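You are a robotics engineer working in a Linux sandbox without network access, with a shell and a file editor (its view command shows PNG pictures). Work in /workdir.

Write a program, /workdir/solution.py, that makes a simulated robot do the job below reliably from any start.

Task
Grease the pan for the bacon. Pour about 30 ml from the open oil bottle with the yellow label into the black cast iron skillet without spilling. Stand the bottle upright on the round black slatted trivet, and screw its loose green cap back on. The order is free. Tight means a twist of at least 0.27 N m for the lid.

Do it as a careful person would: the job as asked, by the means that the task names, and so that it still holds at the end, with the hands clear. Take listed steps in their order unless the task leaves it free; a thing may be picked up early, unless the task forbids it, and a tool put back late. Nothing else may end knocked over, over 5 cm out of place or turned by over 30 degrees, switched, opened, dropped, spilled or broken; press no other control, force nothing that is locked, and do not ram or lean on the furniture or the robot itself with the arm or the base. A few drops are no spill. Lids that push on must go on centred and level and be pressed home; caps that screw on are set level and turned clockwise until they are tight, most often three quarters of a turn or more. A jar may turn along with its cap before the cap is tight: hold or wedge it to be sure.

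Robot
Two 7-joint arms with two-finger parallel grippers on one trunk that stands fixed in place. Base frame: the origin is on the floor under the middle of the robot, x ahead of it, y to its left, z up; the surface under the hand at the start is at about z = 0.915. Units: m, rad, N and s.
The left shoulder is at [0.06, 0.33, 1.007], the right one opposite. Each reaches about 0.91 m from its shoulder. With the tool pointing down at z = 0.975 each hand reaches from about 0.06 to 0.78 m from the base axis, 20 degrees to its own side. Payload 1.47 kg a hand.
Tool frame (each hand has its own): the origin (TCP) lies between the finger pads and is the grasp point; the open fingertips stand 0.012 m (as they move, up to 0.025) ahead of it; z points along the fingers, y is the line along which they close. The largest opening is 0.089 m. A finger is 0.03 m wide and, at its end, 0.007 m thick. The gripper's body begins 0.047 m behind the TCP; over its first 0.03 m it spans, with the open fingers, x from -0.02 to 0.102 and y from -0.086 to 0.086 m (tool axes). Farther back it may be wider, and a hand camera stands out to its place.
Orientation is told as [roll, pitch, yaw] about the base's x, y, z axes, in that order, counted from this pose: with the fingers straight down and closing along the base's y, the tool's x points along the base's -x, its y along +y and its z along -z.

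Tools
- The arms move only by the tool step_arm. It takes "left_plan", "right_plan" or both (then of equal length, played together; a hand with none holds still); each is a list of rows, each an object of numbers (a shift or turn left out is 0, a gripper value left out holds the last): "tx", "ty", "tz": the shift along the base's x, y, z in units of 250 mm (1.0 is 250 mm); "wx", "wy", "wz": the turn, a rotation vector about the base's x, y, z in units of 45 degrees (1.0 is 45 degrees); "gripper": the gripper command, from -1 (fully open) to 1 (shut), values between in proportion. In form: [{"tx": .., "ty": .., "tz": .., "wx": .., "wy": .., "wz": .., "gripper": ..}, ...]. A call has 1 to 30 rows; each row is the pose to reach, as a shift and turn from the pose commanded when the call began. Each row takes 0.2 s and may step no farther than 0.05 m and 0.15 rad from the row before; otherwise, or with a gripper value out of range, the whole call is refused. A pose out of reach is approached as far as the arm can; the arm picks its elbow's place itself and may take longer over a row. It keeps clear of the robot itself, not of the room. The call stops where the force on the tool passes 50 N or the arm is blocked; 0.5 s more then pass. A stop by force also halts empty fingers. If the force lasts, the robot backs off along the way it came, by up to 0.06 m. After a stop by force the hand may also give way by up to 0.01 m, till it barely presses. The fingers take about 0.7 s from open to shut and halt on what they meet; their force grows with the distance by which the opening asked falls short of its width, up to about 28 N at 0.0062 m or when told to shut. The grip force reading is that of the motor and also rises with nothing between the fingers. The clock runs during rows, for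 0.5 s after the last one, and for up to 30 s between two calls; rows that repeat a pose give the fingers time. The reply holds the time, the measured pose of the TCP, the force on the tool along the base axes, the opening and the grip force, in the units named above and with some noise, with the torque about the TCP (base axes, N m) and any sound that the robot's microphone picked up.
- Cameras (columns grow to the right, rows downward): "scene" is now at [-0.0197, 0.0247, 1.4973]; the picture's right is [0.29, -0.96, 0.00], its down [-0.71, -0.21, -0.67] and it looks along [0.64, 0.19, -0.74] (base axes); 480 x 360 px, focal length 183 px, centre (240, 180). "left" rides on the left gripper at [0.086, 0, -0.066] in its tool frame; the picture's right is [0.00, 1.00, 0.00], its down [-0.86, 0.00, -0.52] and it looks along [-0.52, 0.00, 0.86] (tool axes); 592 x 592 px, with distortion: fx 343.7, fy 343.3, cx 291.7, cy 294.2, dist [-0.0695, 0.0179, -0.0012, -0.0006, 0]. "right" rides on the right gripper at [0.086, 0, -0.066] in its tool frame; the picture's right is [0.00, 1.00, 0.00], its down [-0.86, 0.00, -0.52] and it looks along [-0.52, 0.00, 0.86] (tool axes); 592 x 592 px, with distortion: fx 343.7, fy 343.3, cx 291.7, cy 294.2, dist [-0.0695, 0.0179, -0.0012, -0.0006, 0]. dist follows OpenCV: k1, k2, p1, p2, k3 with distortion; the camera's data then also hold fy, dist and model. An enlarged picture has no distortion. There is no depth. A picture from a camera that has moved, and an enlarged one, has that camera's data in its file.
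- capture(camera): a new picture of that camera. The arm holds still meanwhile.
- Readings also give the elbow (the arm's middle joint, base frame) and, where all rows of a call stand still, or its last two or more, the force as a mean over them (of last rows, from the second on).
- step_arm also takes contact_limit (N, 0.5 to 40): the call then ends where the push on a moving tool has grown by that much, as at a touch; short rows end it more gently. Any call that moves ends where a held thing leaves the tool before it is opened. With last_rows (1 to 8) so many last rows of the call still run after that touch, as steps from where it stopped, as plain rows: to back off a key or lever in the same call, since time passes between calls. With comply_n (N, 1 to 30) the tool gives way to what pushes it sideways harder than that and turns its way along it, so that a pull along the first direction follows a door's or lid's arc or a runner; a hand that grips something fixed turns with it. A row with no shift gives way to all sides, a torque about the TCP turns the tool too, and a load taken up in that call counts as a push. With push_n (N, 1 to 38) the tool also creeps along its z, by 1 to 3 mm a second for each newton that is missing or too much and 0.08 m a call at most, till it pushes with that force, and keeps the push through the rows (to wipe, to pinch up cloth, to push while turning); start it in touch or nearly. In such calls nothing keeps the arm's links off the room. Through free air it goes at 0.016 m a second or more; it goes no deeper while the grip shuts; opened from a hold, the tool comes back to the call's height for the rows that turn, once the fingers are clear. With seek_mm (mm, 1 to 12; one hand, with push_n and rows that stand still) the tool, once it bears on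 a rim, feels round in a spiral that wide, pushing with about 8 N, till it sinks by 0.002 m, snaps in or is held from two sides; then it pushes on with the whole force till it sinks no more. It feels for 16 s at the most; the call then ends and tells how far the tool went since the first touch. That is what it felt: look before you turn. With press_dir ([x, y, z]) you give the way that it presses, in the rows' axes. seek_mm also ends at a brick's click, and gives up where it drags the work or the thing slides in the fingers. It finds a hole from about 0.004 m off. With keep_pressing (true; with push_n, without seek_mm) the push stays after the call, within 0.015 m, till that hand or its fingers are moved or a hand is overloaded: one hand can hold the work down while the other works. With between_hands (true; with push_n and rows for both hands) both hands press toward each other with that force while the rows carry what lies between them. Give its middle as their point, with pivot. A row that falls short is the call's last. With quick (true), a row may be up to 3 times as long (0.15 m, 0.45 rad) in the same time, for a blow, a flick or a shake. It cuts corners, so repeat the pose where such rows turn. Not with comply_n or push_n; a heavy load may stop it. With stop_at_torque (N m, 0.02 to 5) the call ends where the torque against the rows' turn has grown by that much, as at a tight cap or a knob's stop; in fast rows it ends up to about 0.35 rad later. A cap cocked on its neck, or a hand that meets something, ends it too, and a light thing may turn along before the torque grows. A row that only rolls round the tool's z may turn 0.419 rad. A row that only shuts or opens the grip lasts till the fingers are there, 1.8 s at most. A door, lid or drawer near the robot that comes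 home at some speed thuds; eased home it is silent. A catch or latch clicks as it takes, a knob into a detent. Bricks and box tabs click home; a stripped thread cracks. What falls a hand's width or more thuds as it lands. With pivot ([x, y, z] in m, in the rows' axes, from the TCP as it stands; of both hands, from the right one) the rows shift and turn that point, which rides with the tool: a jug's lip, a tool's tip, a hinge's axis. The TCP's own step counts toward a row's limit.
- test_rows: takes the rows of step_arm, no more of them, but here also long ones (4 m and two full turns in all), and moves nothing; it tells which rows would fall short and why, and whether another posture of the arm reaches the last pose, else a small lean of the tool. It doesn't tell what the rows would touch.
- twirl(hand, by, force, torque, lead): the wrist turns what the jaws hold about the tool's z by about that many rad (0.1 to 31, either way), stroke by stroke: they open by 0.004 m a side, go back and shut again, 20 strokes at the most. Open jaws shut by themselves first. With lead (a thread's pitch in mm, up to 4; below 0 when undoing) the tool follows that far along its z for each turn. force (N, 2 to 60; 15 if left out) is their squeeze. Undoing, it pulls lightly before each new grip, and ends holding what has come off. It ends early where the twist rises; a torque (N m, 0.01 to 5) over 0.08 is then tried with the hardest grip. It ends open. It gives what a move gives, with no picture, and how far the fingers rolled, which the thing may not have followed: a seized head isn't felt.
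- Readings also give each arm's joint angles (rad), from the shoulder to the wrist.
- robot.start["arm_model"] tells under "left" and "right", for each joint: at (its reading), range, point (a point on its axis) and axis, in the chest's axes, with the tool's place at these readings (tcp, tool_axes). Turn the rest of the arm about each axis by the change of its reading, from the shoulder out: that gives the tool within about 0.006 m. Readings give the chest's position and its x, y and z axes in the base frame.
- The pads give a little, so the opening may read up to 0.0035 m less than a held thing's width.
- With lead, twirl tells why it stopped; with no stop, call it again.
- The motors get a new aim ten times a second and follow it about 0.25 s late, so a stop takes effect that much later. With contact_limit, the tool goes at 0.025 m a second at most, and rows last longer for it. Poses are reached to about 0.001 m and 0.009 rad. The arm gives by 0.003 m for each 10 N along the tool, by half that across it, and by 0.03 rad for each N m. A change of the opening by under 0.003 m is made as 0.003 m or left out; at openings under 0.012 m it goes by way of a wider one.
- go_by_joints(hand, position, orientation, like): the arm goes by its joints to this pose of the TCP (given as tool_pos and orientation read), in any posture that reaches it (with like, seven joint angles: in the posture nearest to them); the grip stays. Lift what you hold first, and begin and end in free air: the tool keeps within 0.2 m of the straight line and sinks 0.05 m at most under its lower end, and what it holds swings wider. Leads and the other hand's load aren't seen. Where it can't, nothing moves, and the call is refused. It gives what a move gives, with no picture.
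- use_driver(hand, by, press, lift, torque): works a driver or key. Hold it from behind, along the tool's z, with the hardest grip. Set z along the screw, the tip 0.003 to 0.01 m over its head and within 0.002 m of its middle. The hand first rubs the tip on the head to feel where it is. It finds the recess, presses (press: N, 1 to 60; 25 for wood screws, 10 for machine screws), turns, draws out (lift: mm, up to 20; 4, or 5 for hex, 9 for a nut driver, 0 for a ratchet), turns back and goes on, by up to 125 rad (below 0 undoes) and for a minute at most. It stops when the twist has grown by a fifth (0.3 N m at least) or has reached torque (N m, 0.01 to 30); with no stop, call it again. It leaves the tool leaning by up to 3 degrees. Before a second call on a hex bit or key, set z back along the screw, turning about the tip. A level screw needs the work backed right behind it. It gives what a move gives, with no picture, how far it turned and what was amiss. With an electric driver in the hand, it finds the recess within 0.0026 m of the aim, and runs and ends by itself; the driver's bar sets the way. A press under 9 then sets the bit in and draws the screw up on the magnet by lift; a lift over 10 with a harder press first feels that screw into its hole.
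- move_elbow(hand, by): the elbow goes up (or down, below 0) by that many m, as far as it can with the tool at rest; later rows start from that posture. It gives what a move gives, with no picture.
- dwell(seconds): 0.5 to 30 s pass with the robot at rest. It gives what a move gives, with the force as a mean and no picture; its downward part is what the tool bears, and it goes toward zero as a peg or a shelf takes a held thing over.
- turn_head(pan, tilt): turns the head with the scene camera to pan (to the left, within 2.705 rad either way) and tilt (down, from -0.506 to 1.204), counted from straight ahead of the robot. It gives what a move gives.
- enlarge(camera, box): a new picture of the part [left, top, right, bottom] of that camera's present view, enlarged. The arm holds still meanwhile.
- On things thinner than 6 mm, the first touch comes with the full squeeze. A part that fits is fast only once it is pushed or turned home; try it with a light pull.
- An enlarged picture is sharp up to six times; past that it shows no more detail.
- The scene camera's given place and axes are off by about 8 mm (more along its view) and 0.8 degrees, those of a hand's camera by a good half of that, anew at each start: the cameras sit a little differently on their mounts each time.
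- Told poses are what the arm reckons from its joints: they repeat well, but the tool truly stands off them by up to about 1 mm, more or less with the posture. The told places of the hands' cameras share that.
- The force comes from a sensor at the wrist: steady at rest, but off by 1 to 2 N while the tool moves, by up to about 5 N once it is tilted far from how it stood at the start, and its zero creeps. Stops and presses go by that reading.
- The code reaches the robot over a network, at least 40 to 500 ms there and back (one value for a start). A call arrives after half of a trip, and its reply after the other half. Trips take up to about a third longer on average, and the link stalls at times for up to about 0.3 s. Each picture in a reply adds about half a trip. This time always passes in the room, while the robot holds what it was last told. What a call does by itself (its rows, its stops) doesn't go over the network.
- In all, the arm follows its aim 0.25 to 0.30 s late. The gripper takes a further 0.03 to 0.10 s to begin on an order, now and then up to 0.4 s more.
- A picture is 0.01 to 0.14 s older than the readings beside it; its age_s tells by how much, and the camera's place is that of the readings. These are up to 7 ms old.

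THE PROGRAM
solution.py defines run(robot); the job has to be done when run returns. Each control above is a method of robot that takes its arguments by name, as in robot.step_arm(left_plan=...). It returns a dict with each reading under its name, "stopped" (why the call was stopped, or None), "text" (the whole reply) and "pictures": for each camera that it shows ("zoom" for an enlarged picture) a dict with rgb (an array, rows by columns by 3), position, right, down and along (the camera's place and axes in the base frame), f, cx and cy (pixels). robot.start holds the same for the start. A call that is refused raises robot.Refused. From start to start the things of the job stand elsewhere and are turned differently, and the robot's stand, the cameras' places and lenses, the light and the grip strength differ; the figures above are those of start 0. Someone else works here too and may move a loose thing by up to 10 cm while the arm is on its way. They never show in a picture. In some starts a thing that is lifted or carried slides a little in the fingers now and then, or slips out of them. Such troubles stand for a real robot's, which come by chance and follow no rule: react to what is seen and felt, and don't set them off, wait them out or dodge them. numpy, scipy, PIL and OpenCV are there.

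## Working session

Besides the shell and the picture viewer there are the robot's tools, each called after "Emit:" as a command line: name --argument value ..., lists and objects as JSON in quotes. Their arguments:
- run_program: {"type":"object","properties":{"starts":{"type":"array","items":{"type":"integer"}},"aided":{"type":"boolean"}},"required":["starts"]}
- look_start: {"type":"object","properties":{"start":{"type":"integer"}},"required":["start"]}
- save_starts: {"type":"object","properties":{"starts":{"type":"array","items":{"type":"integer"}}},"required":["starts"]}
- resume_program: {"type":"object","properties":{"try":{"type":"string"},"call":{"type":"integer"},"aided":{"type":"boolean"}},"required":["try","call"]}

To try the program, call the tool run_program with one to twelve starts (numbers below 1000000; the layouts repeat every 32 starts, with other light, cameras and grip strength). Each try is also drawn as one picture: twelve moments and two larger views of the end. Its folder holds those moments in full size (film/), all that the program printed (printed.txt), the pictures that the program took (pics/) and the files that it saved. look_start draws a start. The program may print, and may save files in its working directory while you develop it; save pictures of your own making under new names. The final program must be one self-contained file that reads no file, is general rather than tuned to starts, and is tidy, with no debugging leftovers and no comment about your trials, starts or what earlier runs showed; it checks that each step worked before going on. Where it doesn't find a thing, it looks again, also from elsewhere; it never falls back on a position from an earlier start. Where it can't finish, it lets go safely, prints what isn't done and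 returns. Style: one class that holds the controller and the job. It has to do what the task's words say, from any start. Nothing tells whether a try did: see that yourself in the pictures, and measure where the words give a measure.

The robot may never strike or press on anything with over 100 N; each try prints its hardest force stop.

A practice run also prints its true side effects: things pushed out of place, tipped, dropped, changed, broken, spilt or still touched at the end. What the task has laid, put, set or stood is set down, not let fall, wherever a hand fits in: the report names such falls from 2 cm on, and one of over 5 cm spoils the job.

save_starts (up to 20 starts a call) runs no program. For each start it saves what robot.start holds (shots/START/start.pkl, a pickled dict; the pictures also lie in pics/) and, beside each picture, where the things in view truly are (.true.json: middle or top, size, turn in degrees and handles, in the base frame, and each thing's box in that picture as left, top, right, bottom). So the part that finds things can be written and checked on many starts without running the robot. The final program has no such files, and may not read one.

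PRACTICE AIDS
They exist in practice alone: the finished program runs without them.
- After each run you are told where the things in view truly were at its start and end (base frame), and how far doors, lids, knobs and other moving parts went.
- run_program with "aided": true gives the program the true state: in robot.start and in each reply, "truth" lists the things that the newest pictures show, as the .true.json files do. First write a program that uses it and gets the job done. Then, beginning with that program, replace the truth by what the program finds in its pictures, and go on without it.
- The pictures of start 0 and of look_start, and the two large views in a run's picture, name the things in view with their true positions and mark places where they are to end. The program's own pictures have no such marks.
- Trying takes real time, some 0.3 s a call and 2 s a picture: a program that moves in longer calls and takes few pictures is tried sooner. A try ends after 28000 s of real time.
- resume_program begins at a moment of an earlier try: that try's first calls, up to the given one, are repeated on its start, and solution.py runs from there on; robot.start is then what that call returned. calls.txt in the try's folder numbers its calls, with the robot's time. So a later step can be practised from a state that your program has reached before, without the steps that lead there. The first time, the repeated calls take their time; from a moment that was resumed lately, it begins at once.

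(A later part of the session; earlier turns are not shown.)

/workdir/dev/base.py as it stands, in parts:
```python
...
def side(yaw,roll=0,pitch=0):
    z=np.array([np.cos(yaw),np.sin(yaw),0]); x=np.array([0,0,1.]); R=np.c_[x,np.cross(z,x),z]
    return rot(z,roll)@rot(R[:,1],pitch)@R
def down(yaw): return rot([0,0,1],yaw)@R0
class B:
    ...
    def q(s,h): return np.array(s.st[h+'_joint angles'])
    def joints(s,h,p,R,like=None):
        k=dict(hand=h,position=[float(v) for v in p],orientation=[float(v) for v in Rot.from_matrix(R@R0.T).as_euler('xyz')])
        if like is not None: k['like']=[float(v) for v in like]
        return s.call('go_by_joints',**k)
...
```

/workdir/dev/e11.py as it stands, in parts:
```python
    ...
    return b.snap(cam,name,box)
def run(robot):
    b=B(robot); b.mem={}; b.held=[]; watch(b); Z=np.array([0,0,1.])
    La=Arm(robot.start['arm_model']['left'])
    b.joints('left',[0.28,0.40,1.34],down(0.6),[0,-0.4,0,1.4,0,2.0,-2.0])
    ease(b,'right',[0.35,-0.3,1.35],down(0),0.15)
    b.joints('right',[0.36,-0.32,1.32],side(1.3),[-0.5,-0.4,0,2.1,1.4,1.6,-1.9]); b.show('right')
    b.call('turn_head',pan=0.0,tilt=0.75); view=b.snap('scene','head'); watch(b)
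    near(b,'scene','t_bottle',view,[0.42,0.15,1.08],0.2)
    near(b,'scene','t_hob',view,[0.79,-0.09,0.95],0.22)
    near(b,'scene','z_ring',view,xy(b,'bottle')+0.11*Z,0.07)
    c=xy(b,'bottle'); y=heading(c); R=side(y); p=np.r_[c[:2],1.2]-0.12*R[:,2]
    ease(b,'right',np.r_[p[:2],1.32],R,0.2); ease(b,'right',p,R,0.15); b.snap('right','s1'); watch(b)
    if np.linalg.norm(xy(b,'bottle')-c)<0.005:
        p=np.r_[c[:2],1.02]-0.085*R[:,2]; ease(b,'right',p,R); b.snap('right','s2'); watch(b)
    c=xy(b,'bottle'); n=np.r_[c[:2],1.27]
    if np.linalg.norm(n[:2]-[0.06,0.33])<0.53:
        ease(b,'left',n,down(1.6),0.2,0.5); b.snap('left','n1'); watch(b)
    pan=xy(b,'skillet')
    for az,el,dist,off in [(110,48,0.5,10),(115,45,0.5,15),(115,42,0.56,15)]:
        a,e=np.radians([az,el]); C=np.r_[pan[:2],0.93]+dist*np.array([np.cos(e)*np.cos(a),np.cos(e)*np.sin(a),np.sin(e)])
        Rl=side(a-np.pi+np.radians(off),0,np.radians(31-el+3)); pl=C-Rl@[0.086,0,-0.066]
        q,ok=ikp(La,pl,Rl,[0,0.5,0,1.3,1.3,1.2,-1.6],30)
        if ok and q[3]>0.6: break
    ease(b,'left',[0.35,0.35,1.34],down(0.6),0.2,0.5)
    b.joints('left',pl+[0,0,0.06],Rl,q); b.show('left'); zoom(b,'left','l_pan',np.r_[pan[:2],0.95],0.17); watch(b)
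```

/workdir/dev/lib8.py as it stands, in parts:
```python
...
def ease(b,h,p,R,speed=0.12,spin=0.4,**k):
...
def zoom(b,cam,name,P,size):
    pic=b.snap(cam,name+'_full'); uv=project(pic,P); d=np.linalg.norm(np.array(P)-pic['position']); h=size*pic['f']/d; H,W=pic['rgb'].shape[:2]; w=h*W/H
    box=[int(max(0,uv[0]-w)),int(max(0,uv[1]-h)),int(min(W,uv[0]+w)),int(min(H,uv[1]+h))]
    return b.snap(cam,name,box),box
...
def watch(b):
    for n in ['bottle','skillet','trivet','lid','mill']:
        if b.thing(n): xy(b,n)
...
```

Emit:
run_program --starts '[3,6,7,8,9,14,16,23,26,28,29,30]' --aided true

```text
start 3: the program crashed; ended at 5 s after 3 calls; force stops 0; side effects: none; picture: runs/015_start3/film.png
truly, at the start (base frame, m): sunflower oil bottle middle [0.503, -0.021, 1.051], turned 144.0 degrees; cast iron skillet middle [0.859, -0.027, 0.954], turned -10.0 degrees; trivet top [0.47, -0.261, 0.933], turned 134.0 degrees; lid middle [0.36, 0.07, 0.924], turned -90.0 degrees; trivet middle [0.47, -0.261, 0.924], turned 134.0 degrees
truly, at the end (base frame, m): sunflower oil bottle middle [0.503, -0.021, 1.051], turned 144.0 degrees; cast iron skillet middle [0.859, -0.027, 0.954], turned -10.0 degrees; trivet top [0.47, -0.261, 0.933], turned 134.0 degrees; pepper mill middle [0.4, 0.5, 1.005], turned -90.0 degrees; soap pump middle [0.584, -0.512, 1.053], slid to -0.0 (shut 0.0, open 0.014); trivet middle [0.47, -0.261, 0.924], turned 134.0 degrees; soap spout collar middle [0.584, -0.496, 1.031], turned to 0.0 degrees (shut 0.0, open 60.0)
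truly, parts that move: soap pump slides from 0 (shut) to 14 (open) mm: -0 at the start, -0 to -0 on the way, -0 at the end; soap spout collar turns from 0 (shut) to 60 (open) degrees: 0 at the start, 0 to 0 on the way, 0 at the end
Traceback (most recent call last):
  File "solution.py", line 121, in run
    b.joints('right',[0.36,-0.32,1.32],side(1.3),[-0.5,-0.4,0,2.1,1.4,1.6,-1.9]); b.show('right')
    ~~~~~~~~^^^^^^^^^^^^^^^^^^^^^^^^^^^^^^^^^^^^^^^^^^^^^^^^^^^^^^^^^^^^^^^^^^^^
  File "solution.py", line 23, in joints
    return s.call('go_by_joints',**k)
           ~~~~~~^^^^^^^^^^^^^^^^^^^^
  File "solution.py", line 14, in call
    o=getattr(s.r,name)(**k); s.last=o; s.st.update(o)
Refused: it found no way there; nothing moved

start 6: the program crashed; ended at 3 s after 3 calls; force stops 0; side effects: none; picture: runs/015_start6/film.png
truly, at the start (base frame, m): sunflower oil bottle middle [0.345, 0.198, 1.051], turned 50.0 degrees; cast iron skillet middle [0.936, -0.054, 0.954], turned -7.0 degrees; trivet top [0.486, -0.058, 0.933], turned 87.0 degrees; soap pump middle [0.584, -0.562, 1.053], slid to -0.0 (shut 0.0, open 0.014); disposer button middle [0.578, -0.442, 0.933], slid to -0.0 (shut 0.0, open 0.006); trivet middle [0.486, -0.058, 0.924], turned 87.0 degrees; lid middle [0.36, 0.02, 0.924], turned -90.0 degrees
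truly, at the end (base frame, m): sunflower oil bottle middle [0.345, 0.198, 1.051], turned 50.0 degrees; cast iron skillet middle [0.936, -0.054, 0.954], turned -7.0 degrees; trivet top [0.486, -0.058, 0.933], turned 87.0 degrees; pepper mill middle [0.4, 0.45, 1.005], turned -90.0 degrees
truly, parts that move: soap pump slides from 0 (shut) to 14 (open) mm: -0 at the start, -0 to -0 on the way, -0 at the end; disposer button slides from 0 (shut) to 6 (open) mm: -0 at the start, -0 to -0 on the way, -0 at the end
Traceback (most recent call last):
  File "solution.py", line 121, in run
    b.joints('right',[0.36,-0.32,1.32],side(1.3),[-0.5,-0.4,0,2.1,1.4,1.6,-1.9]); b.show('right')
    ~~~~~~~~^^^^^^^^^^^^^^^^^^^^^^^^^^^^^^^^^^^^^^^^^^^^^^^^^^^^^^^^^^^^^^^^^^^^
  File "solution.py", line 23, in joints
    return s.call('go_by_joints',**k)
           ~~~~~~^^^^^^^^^^^^^^^^^^^^
  File "solution.py", line 14, in call
    o=getattr(s.r,name)(**k); s.last=o; s.st.update(o)
Refused: it found no way there; nothing moved

start 7: the program crashed; ended at 4 s after 3 calls; force stops 0; side effects: none; picture: runs/015_start7/film.png
truly, at the start (base frame, m): sunflower oil bottle middle [0.475, 0.147, 1.051], turned 15.0 degrees; cast iron skillet middle [0.858, -0.124, 0.954], turned -1.0 degrees; trivet top [0.398, -0.422, 0.933], turned -141.0 degrees; lid middle [0.36, -0.03, 0.924], turned -90.0 degrees; pepper mill middle [0.4, 0.4, 1.005], turned -90.0 degrees
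truly, at the end (base frame, m): sunflower oil bottle middle [0.475, 0.147, 1.051], turned 15.0 degrees; cast iron skillet middle [0.858, -0.124, 0.954], turned -1.0 degrees; trivet top [0.398, -0.422, 0.933], turned -141.0 degrees; pepper mill middle [0.4, 0.4, 1.005], turned -90.0 degrees; trivet middle [0.398, -0.422, 0.924], turned -141.0 degrees
Traceback (most recent call last):
  File "solution.py", line 121, in run
    b.joints('right',[0.36,-0.32,1.32],side(1.3),[-0.5,-0.4,0,2.1,1.4,1.6,-1.9]); b.show('right')
    ~~~~~~~~^^^^^^^^^^^^^^^^^^^^^^^^^^^^^^^^^^^^^^^^^^^^^^^^^^^^^^^^^^^^^^^^^^^^
  File "solution.py", line 23, in joints
    return s.call('go_by_joints',**k)
           ~~~~~~^^^^^^^^^^^^^^^^^^^^
  File "solution.py", line 14, in call
    o=getattr(s.r,name)(**k); s.last=o; s.st.update(o)
Refused: it found no way there; nothing moved

start 8: the program crashed; ended at 9 s after 3 calls; force stops 0; side effects: none; picture: runs/015_start8/film.png
truly, at the start (base frame, m): sunflower oil bottle middle [0.498, 0.277, 1.051], turned -71.0 degrees; cast iron skillet middle [0.801, -0.033, 0.954], turned -7.0 degrees; trivet top [0.426, -0.187, 0.933], turned 28.0 degrees; pepper mill middle [0.4, 0.5, 1.005], turned -90.0 degrees; trivet middle [0.426, -0.187, 0.924], turned 28.0 degrees; lid middle [0.36, 0.07, 0.924], turned -90.0 degrees
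truly, at the end (base frame, m): sunflower oil bottle middle [0.498, 0.277, 1.051], turned -71.0 degrees; cast iron skillet middle [0.801, -0.033, 0.954], turned -7.0 degrees; trivet top [0.426, -0.187, 0.933], turned 28.0 degrees; pepper mill middle [0.4, 0.5, 1.005], turned -90.0 degrees; soap pump middle [0.584, -0.512, 1.053], slid to -0.0 (shut 0.0, open 0.014); soap spout collar middle [0.584, -0.496, 1.031], turned to 0.0 degrees (shut 0.0, open 60.0); trivet middle [0.426, -0.187, 0.924], turned 28.0 degrees
truly, parts that move: soap pump slides from 0 (shut) to 14 (open) mm: -0 at the start, -0 to -0 on the way, -0 at the end; soap spout collar turns from 0 (shut) to 60 (open) degrees: 0 at the start, 0 to 0 on the way, 0 at the end
Traceback (most recent call last):
  File "solution.py", line 121, in run
    b.joints('right',[0.36,-0.32,1.32],side(1.3),[-0.5,-0.4,0,2.1,1.4,1.6,-1.9]); b.show('right')
    ~~~~~~~~^^^^^^^^^^^^^^^^^^^^^^^^^^^^^^^^^^^^^^^^^^^^^^^^^^^^^^^^^^^^^^^^^^^^
  File "solution.py", line 23, in joints
    return s.call('go_by_joints',**k)
           ~~~~~~^^^^^^^^^^^^^^^^^^^^
  File "solution.py", line 14, in call
    o=getattr(s.r,name)(**k); s.last=o; s.st.update(o)
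Refused: it found no way there; nothing moved

start 9: the program crashed; ended at 5 s after 3 calls; force stops 0; side effects: none; picture: runs/015_start9/film.png
truly, at the start (base frame, m): sunflower oil bottle middle [0.44, 0.027, 1.051], turned -122.0 degrees; cast iron skillet middle [0.759, -0.081, 0.954], turned -14.0 degrees; trivet top [0.33, -0.187, 0.933], turned -110.0 degrees; trivet middle [0.33, -0.187, 0.924], turned -110.0 degrees; lid middle [0.31, 0.02, 0.924], turned -90.0 degrees
truly, at the end (base frame, m): sunflower oil bottle middle [0.44, 0.027, 1.051], turned -122.0 degrees; cast iron skillet middle [0.759, -0.081, 0.954], turned -14.0 degrees; trivet top [0.33, -0.187, 0.933], turned -110.0 degrees; pepper mill middle [0.35, 0.45, 1.005], turned -90.0 degrees; trivet middle [0.33, -0.187, 0.924], turned -110.0 degrees; soap pump middle [0.534, -0.562, 1.053], slid to -0.0 (shut 0.0, open 0.014); soap spout collar middle [0.534, -0.546, 1.031], turned to 0.0 degrees (shut 0.0, open 60.0)
truly, parts that move: soap pump slides from 0 (shut) to 14 (open) mm: -0 at the start, -0 to -0 on the way, -0 at the end; soap spout collar turns from 0 (shut) to 60 (open) degrees: 0 at the start, 0 to 0 on the way, 0 at the end
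Traceback (most recent call last):
  File "solution.py", line 121, in run
    b.joints('right',[0.36,-0.32,1.32],side(1.3),[-0.5,-0.4,0,2.1,1.4,1.6,-1.9]); b.show('right')
    ~~~~~~~~^^^^^^^^^^^^^^^^^^^^^^^^^^^^^^^^^^^^^^^^^^^^^^^^^^^^^^^^^^^^^^^^^^^^
  File "solution.py", line 23, in joints
    return s.call('go_by_joints',**k)
           ~~~~~~^^^^^^^^^^^^^^^^^^^^
  File "solution.py", line 14, in call
    o=getattr(s.r,name)(**k); s.last=o; s.st.update(o)
Refused: it found no way there; nothing moved

start 14: the program crashed; ended at 5 s after 3 calls; force stops 0; side effects: none; picture: runs/015_start14/film.png
truly, at the start (base frame, m): sunflower oil bottle middle [0.487, 0.303, 1.051], turned 130.0 degrees; cast iron skillet middle [0.758, -0.141, 0.954], turned 9.0 degrees; trivet top [0.384, -0.24, 0.933], turned -96.0 degrees; lid middle [0.36, -0.03, 0.924], turned -90.0 degrees; pepper mill middle [0.4, 0.4, 1.005], turned -90.0 degrees; trivet middle [0.384, -0.24, 0.924], turned -96.0 degrees
truly, at the end (base frame, m): sunflower oil bottle middle [0.487, 0.303, 1.051], turned 130.0 degrees; cast iron skillet middle [0.758, -0.141, 0.954], turned 9.0 degrees; trivet top [0.384, -0.24, 0.933], turned -96.0 degrees; pepper mill middle [0.4, 0.4, 1.005], turned -90.0 degrees; trivet middle [0.384, -0.24, 0.924], turned -96.0 degrees
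Traceback (most recent call last):
  File "solution.py", line 121, in run
    b.joints('right',[0.36,-0.32,1.32],side(1.3),[-0.5,-0.4,0,2.1,1.4,1.6,-1.9]); b.show('right')
    ~~~~~~~~^^^^^^^^^^^^^^^^^^^^^^^^^^^^^^^^^^^^^^^^^^^^^^^^^^^^^^^^^^^^^^^^^^^^
  File "solution.py", line 23, in joints
    return s.call('go_by_joints',**k)
           ~~~~~~^^^^^^^^^^^^^^^^^^^^
  File "solution.py", line 14, in call
    o=getattr(s.r,name)(**k); s.last=o; s.st.update(o)
Refused: it found no way there; nothing moved

start 16: the program crashed; ended at 4 s after 3 calls; force stops 0; side effects: none; picture: runs/015_start16/film.png
truly, at the start (base frame, m): sunflower oil bottle middle [0.42, 0.202, 1.051], turned 29.0 degrees; cast iron skillet middle [0.665, -0.07, 0.954], turned -91.0 degrees; trivet top [0.349, -0.177, 0.933], turned -84.0 degrees; trivet middle [0.349, -0.177, 0.924], turned -84.0 degrees; lid middle [0.31, 0.02, 0.924], turned -90.0 degrees; pepper mill middle [0.35, 0.45, 1.005], turned -90.0 degrees
truly, at the end (base frame, m): sunflower oil bottle middle [0.42, 0.202, 1.051], turned 29.0 degrees; cast iron skillet middle [0.665, -0.07, 0.954], turned -91.0 degrees; trivet top [0.349, -0.177, 0.933], turned -84.0 degrees; pepper mill middle [0.35, 0.45, 1.005], turned -90.0 degrees; soap pump middle [0.534, -0.562, 1.053], slid to -0.0 (shut 0.0, open 0.014); trivet middle [0.349, -0.177, 0.924], turned -84.0 degrees; soap spout collar middle [0.534, -0.546, 1.031], turned to 0.0 degrees (shut 0.0, open 60.0)
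truly, parts that move: soap pump slides from 0 (shut) to 14 (open) mm: -0 at the start, -0 to -0 on the way, -0 at the end; soap spout collar turns from 0 (shut) to 60 (open) degrees: 0 at the start, 0 to 0 on the way, 0 at the end
Traceback (most recent call last):
  File "solution.py", line 121, in run
    b.joints('right',[0.36,-0.32,1.32],side(1.3),[-0.5,-0.4,0,2.1,1.4,1.6,-1.9]); b.show('right')
    ~~~~~~~~^^^^^^^^^^^^^^^^^^^^^^^^^^^^^^^^^^^^^^^^^^^^^^^^^^^^^^^^^^^^^^^^^^^^
  File "solution.py", line 23, in joints
    return s.call('go_by_joints',**k)
           ~~~~~~^^^^^^^^^^^^^^^^^^^^
  File "solution.py", line 14, in call
    o=getattr(s.r,name)(**k); s.last=o; s.st.update(o)
Refused: it found no way there; nothing moved

start 23: the program crashed; ended at 4 s after 3 calls; force stops 0; side effects: none; picture: runs/015_start23/film.png
truly, at the start (base frame, m): sunflower oil bottle middle [0.54, 0.043, 1.051], turned 120.0 degrees; cast iron skillet middle [0.843, -0.084, 0.954], turned -171.0 degrees; trivet top [0.446, -0.243, 0.933], turned 89.0 degrees; lid middle [0.36, 0.02, 0.924], turned -90.0 degrees; trivet middle [0.446, -0.243, 0.924], turned 89.0 degrees
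truly, at the end (base frame, m): sunflower oil bottle middle [0.54, 0.043, 1.051], turned 120.0 degrees; cast iron skillet middle [0.843, -0.084, 0.954], turned -171.0 degrees; trivet top [0.446, -0.243, 0.933], turned 89.0 degrees; pepper mill middle [0.4, 0.45, 1.005], turned -90.0 degrees; trivet middle [0.446, -0.243, 0.924], turned 89.0 degrees
Traceback (most recent call last):
  File "solution.py", line 121, in run
    b.joints('right',[0.36,-0.32,1.32],side(1.3),[-0.5,-0.4,0,2.1,1.4,1.6,-1.9]); b.show('right')
    ~~~~~~~~^^^^^^^^^^^^^^^^^^^^^^^^^^^^^^^^^^^^^^^^^^^^^^^^^^^^^^^^^^^^^^^^^^^^
  File "solution.py", line 23, in joints
    return s.call('go_by_joints',**k)
           ~~~~~~^^^^^^^^^^^^^^^^^^^^
  File "solution.py", line 14, in call
    o=getattr(s.r,name)(**k); s.last=o; s.st.update(o)
Refused: it found no way there; nothing moved

start 26: the program crashed; ended at 5 s after 3 calls; force stops 0; side effects: none; picture: runs/015_start26/film.png
truly, at the start (base frame, m): sunflower oil bottle middle [0.482, 0.348, 1.051], turned 34.0 degrees; cast iron skillet middle [0.772, 0.0, 0.954], turned 39.0 degrees; trivet top [0.321, -0.307, 0.933], turned 80.0 degrees; lid middle [0.31, 0.02, 0.924], turned -90.0 degrees; pepper mill middle [0.35, 0.45, 1.005], turned -90.0 degrees; trivet middle [0.321, -0.307, 0.924], turned 80.0 degrees
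truly, at the end (base frame, m): sunflower oil bottle middle [0.482, 0.348, 1.051], turned 34.0 degrees; cast iron skillet middle [0.772, 0.0, 0.954], turned 39.0 degrees; trivet top [0.321, -0.307, 0.933], turned 80.0 degrees; pepper mill middle [0.35, 0.45, 1.005], turned -90.0 degrees; trivet middle [0.321, -0.307, 0.924], turned 80.0 degrees; soap pump middle [0.534, -0.562, 1.053], slid to -0.0 (shut 0.0, open 0.014); soap spout collar middle [0.534, -0.546, 1.031], turned to 0.0 degrees (shut 0.0, open 60.0)
truly, parts that move: soap pump slides from 0 (shut) to 14 (open) mm: -0 at the start, -0 to -0 on the way, -0 at the end; soap spout collar turns from 0 (shut) to 60 (open) degrees: 0 at the start, 0 to 0 on the way, 0 at the end
Traceback (most recent call last):
  File "solution.py", line 121, in run
    b.joints('right',[0.36,-0.32,1.32],side(1.3),[-0.5,-0.4,0,2.1,1.4,1.6,-1.9]); b.show('right')
    ~~~~~~~~^^^^^^^^^^^^^^^^^^^^^^^^^^^^^^^^^^^^^^^^^^^^^^^^^^^^^^^^^^^^^^^^^^^^
  File "solution.py", line 23, in joints
    return s.call('go_by_joints',**k)
           ~~~~~~^^^^^^^^^^^^^^^^^^^^
  File "solution.py", line 14, in call
    o=getattr(s.r,name)(**k); s.last=o; s.st.update(o)
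Refused: it found no way there; nothing moved

start 28: the program crashed; ended at 4 s after 3 calls; force stops 0; side effects: none; picture: runs/015_start28/film.png
truly, at the start (base frame, m): sunflower oil bottle middle [0.254, 0.13, 1.051], turned 45.0 degrees; cast iron skillet middle [0.777, -0.034, 0.954], turned 175.0 degrees; trivet top [0.414, -0.207, 0.933], turned -97.0 degrees; lid middle [0.31, 0.02, 0.924], turned -90.0 degrees; trivet middle [0.414, -0.207, 0.924], turned -97.0 degrees; pepper mill middle [0.35, 0.45, 1.005], turned -90.0 degrees
truly, at the end (base frame, m): sunflower oil bottle middle [0.254, 0.13, 1.051], turned 45.0 degrees; cast iron skillet middle [0.777, -0.034, 0.954], turned 175.0 degrees; trivet top [0.414, -0.207, 0.933], turned -97.0 degrees; pepper mill middle [0.35, 0.45, 1.005], turned -90.0 degrees; trivet middle [0.414, -0.207, 0.924], turned -97.0 degrees; soap pump middle [0.534, -0.562, 1.053], slid to -0.0 (shut 0.0, open 0.014); soap spout collar middle [0.534, -0.546, 1.031], turned to 0.0 degrees (shut 0.0, open 60.0)
truly, parts that move: soap pump slides from 0 (shut) to 14 (open) mm: -0 at the start, -0 to -0 on the way, -0 at the end; soap spout collar turns from 0 (shut) to 60 (open) degrees: 0 at the start, 0 to 0 on the way, 0 at the end
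Traceback (most recent call last):
  File "solution.py", line 121, in run
    b.joints('right',[0.36,-0.32,1.32],side(1.3),[-0.5,-0.4,0,2.1,1.4,1.6,-1.9]); b.show('right')
    ~~~~~~~~^^^^^^^^^^^^^^^^^^^^^^^^^^^^^^^^^^^^^^^^^^^^^^^^^^^^^^^^^^^^^^^^^^^^
  File "solution.py", line 23, in joints
    return s.call('go_by_joints',**k)
           ~~~~~~^^^^^^^^^^^^^^^^^^^^
  File "solution.py", line 14, in call
    o=getattr(s.r,name)(**k); s.last=o; s.st.update(o)
Refused: it found no way there; nothing moved

start 29: the program crashed; ended at 3 s after 3 calls; force stops 0; side effects: none; picture: runs/015_start29/film.png
truly, at the start (base frame, m): sunflower oil bottle middle [0.429, 0.018, 1.051], turned -144.0 degrees; cast iron skillet middle [0.772, -0.05, 0.954], turned 39.0 degrees; trivet top [0.324, -0.288, 0.933], turned -156.0 degrees; trivet middle [0.324, -0.288, 0.924], turned -156.0 degrees; lid middle [0.31, -0.03, 0.924], turned -90.0 degrees; pepper mill middle [0.35, 0.4, 1.005], turned -90.0 degrees
truly, at the end (base frame, m): sunflower oil bottle middle [0.429, 0.018, 1.051], turned -144.0 degrees; cast iron skillet middle [0.772, -0.05, 0.954], turned 39.0 degrees; trivet top [0.324, -0.288, 0.933], turned -156.0 degrees; pepper mill middle [0.35, 0.4, 1.005], turned -90.0 degrees; trivet middle [0.324, -0.288, 0.924], turned -156.0 degrees
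Traceback (most recent call last):
  File "solution.py", line 121, in run
    b.joints('right',[0.36,-0.32,1.32],side(1.3),[-0.5,-0.4,0,2.1,1.4,1.6,-1.9]); b.show('right')
    ~~~~~~~~^^^^^^^^^^^^^^^^^^^^^^^^^^^^^^^^^^^^^^^^^^^^^^^^^^^^^^^^^^^^^^^^^^^^
  File "solution.py", line 23, in joints
    return s.call('go_by_joints',**k)
           ~~~~~~^^^^^^^^^^^^^^^^^^^^
  File "solution.py", line 14, in call
    o=getattr(s.r,name)(**k); s.last=o; s.st.update(o)
Refused: it found no way there; nothing moved

start 30: the program crashed; ended at 5 s after 3 calls; force stops 0; side effects: none; picture: runs/015_start30/film.png
truly, at the start (base frame, m): sunflower oil bottle middle [0.427, 0.16, 1.051], turned 177.0 degrees; cast iron skillet middle [0.955, -0.213, 0.954], turned -6.0 degrees; trivet top [0.54, -0.236, 0.933], turned -162.0 degrees; lid middle [0.51, -0.08, 0.924], turned -90.0 degrees
truly, at the end (base frame, m): sunflower oil bottle middle [0.427, 0.16, 1.051], turned 177.0 degrees; cast iron skillet middle [0.955, -0.213, 0.954], turned -6.0 degrees; trivet top [0.54, -0.236, 0.933], turned -162.0 degrees; pepper mill middle [0.55, 0.35, 1.005], turned -90.0 degrees
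Traceback (most recent call last):
  File "solution.py", line 121, in run
    b.joints('right',[0.36,-0.32,1.32],side(1.3),[-0.5,-0.4,0,2.1,1.4,1.6,-1.9]); b.show('right')
    ~~~~~~~~^^^^^^^^^^^^^^^^^^^^^^^^^^^^^^^^^^^^^^^^^^^^^^^^^^^^^^^^^^^^^^^^^^^^
  File "solution.py", line 23, in joints
    return s.call('go_by_joints',**k)
           ~~~~~~^^^^^^^^^^^^^^^^^^^^
  File "solution.py", line 14, in call
    o=getattr(s.r,name)(**k); s.last=o; s.st.update(o)
Refused: it found no way there; nothing moved
```

```bash
cd /workdir; rm -rf runs/015_*; sed -i 's/\[0.36,-0.32,1.32\]/[0.44,-0.26,1.32]/; s/; b.show(.right.)$//; s/b.show(.left.); //; s/^def run(robot):/def go(robot):/' dev/e11.py; cat >> dev/e11.py <<'E'
def run(robot):
    try: go(robot)
    except Exception as e: print('ERR',repr(e))
E
cat dev/base.py dev/lib8.py dev/e11.py > solution.py
```

```text
(no output)
```

Emit:
run_program --starts '[8,30]' --aided true

```text
start 8: the program ran to its end; ended at 14 s after 9 calls; force stops 0; side effects: none; picture: runs/016_start8/film.png
truly, at the start (base frame, m): sunflower oil bottle middle [0.498, 0.277, 1.051], turned -71.0 degrees; cast iron skillet middle [0.801, -0.033, 0.954], turned -7.0 degrees; trivet top [0.426, -0.187, 0.933], turned 28.0 degrees; pepper mill middle [0.4, 0.5, 1.005], turned -90.0 degrees; trivet middle [0.426, -0.187, 0.924], turned 28.0 degrees; lid middle [0.36, 0.07, 0.924], turned -90.0 degrees
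truly, at the end (base frame, m): sunflower oil bottle middle [0.498, 0.277, 1.051], turned -71.0 degrees; cast iron skillet middle [0.801, -0.033, 0.954], turned -7.0 degrees; trivet top [0.426, -0.187, 0.933], turned 28.0 degrees; pepper mill middle [0.4, 0.5, 1.005], turned -90.0 degrees; soap pump middle [0.584, -0.512, 1.053], slid to -0.0 (shut 0.0, open 0.014); trivet middle [0.426, -0.187, 0.924], turned 28.0 degrees; disposer button middle [0.578, -0.392, 0.933], slid to -0.0 (shut 0.0, open 0.006)
truly, parts that move: soap pump slides from 0 (shut) to 14 (open) mm: -0 at the start, -0 to -0 on the way, -0 at the end; soap spout collar turns from 0 (shut) to 60 (open) degrees: 0 at the start, 0 to 0 on the way, 0 at the end; disposer button slides from 0 (shut) to 6 (open) mm: -0 at the start, -0 to -0 on the way, -0 at the end
ERR Refused('row 5 steps farther than a row can; nothing moved')

start 30: the program ran to its end; ended at 11 s after 9 calls; force stops 0; side effects: none; picture: runs/016_start30/film.png
truly, at the start (base frame, m): sunflower oil bottle middle [0.427, 0.16, 1.051], turned 177.0 degrees; cast iron skillet middle [0.955, -0.213, 0.954], turned -6.0 degrees; trivet top [0.54, -0.236, 0.933], turned -162.0 degrees; lid middle [0.51, -0.08, 0.924], turned -90.0 degrees
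truly, at the end (base frame, m): sunflower oil bottle middle [0.427, 0.16, 1.051], turned 177.0 degrees; cast iron skillet middle [0.955, -0.213, 0.954], turned -6.0 degrees; trivet top [0.54, -0.236, 0.933], turned -162.0 degrees; trivet middle [0.54, -0.236, 0.924], turned -162.0 degrees; lid middle [0.51, -0.08, 0.924], turned -90.0 degrees; pepper mill middle [0.55, 0.35, 1.005], turned -90.0 degrees
ERR Refused('row 4 steps farther than a row can; nothing moved')
```

```bash
cd /workdir; rm -rf runs/016_*; sed -i 's/,R,0.2)/,R,0.16)/; s/,0.2,0.5)/,0.16,0.48)/' dev/e11.py; cat dev/base.py dev/lib8.py dev/e11.py > solution.py
```

```text
(no output)
```

Emit:
run_program --starts '[8,30]' --aided true

```text
start 8: the program ran to its end; ended at 32 s after 19 calls; force stops 0; side effects: none; picture: runs/017_start8/film.png
truly, at the start (base frame, m): sunflower oil bottle middle [0.498, 0.277, 1.051], turned -71.0 degrees; cast iron skillet middle [0.801, -0.033, 0.954], turned -7.0 degrees; trivet top [0.426, -0.187, 0.933], turned 28.0 degrees; pepper mill middle [0.4, 0.5, 1.005], turned -90.0 degrees; trivet middle [0.426, -0.187, 0.924], turned 28.0 degrees; lid middle [0.36, 0.07, 0.924], turned -90.0 degrees
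truly, at the end (base frame, m): sunflower oil bottle middle [0.498, 0.277, 1.051], turned -71.0 degrees; cast iron skillet middle [0.801, -0.033, 0.954], turned -7.0 degrees; trivet top [0.426, -0.187, 0.933], turned 28.0 degrees; lid middle [0.36, 0.07, 0.924], turned -90.0 degrees; pepper mill middle [0.4, 0.5, 1.005], turned -90.0 degrees; bacon rasher middle [0.908, 0.289, 0.991]; bacon rasher middle [0.908, 0.301, 0.99]; bacon rasher middle [0.91, 0.313, 0.988]; white bacon plate middle [0.903, 0.329, 0.984], turned -90.0 degrees; bacon rasher middle [0.911, 0.324, 0.983]; bacon rasher middle [0.896, 0.377, 0.986]; bacon rasher middle [0.9, 0.37, 0.982]; trivet middle [0.426, -0.187, 0.924], turned 28.0 degrees; sealed bacon pack middle [0.797, 0.542, 0.981]; walnut chopping board middle [0.878, 0.451, 0.943], turned -91.0 degrees
truly, parts that move: soap pump slides from 0 (shut) to 14 (open) mm: -0 at the start, -0 to -0 on the way, -0 at the end; soap spout collar turns from 0 (shut) to 60 (open) degrees: 0 at the start, 0 to 0 on the way, 0 at the end; disposer button slides from 0 (shut) to 6 (open) mm: -0 at the start, -0 to -0 on the way, -0 at the end

start 30: the program ran to its end; ended at 27 s after 17 calls; force stops 0; side effects: none; picture: runs/017_start30/film.png
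truly, at the start (base frame, m): sunflower oil bottle middle [0.427, 0.16, 1.051], turned 177.0 degrees; cast iron skillet middle [0.955, -0.213, 0.954], turned -6.0 degrees; trivet top [0.54, -0.236, 0.933], turned -162.0 degrees; lid middle [0.51, -0.08, 0.924], turned -90.0 degrees
truly, at the end (base frame, m): sunflower oil bottle middle [0.427, 0.16, 1.051], turned 177.0 degrees; cast iron skillet middle [0.955, -0.213, 0.954], turned -6.0 degrees; pepper mill middle [0.55, 0.35, 1.005], turned -90.0 degrees; trivet middle [0.54, -0.236, 0.924], turned -162.0 degrees
ERR Refused('it found no way there; nothing moved')
```

```bash
cd /workdir; python3 - <<'E'
s=open('dev/e11.py').read()
a=s.index("    for az,el,dist,off in"); b=s.index("def run(robot)")
s=s[:a]+'''    ease(b,'left',[0.40,0.35,1.34],down(0.6),0.16,0.48)
    for az,el,dist,off in [(110,48,0.5,10),(115,45,0.5,15),(115,42,0.56,15),(120,40,0.6,15)]:
        a,e=np.radians([az,el]); C=np.r_[pan[:2],0.93]+dist*np.array([np.cos(e)*np.cos(a),np.cos(e)*np.sin(a),np.sin(e)])
        Rl=side(a-np.pi+np.radians(off),0,np.radians(31-el+3)); pl=C-Rl@[0.086,0,-0.066]
        try: b.joints('left',pl,Rl,[0,0.5,0,1.3,1.3,1.2,-1.6])
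        except b.r.Refused as e: print(az,el,e); continue
        print(az,el,b.q('left'),b.st['left_elbow']); break
    zoom(b,'left','l_pan',np.r_[pan[:2],0.95],0.17); watch(b)
'''+s[b:]
open('dev/e11.py','w').write(s)
E
rm -rf runs/017_start30; cat dev/base.py dev/lib8.py dev/e11.py > solution.py
```

```text
(no output)
```

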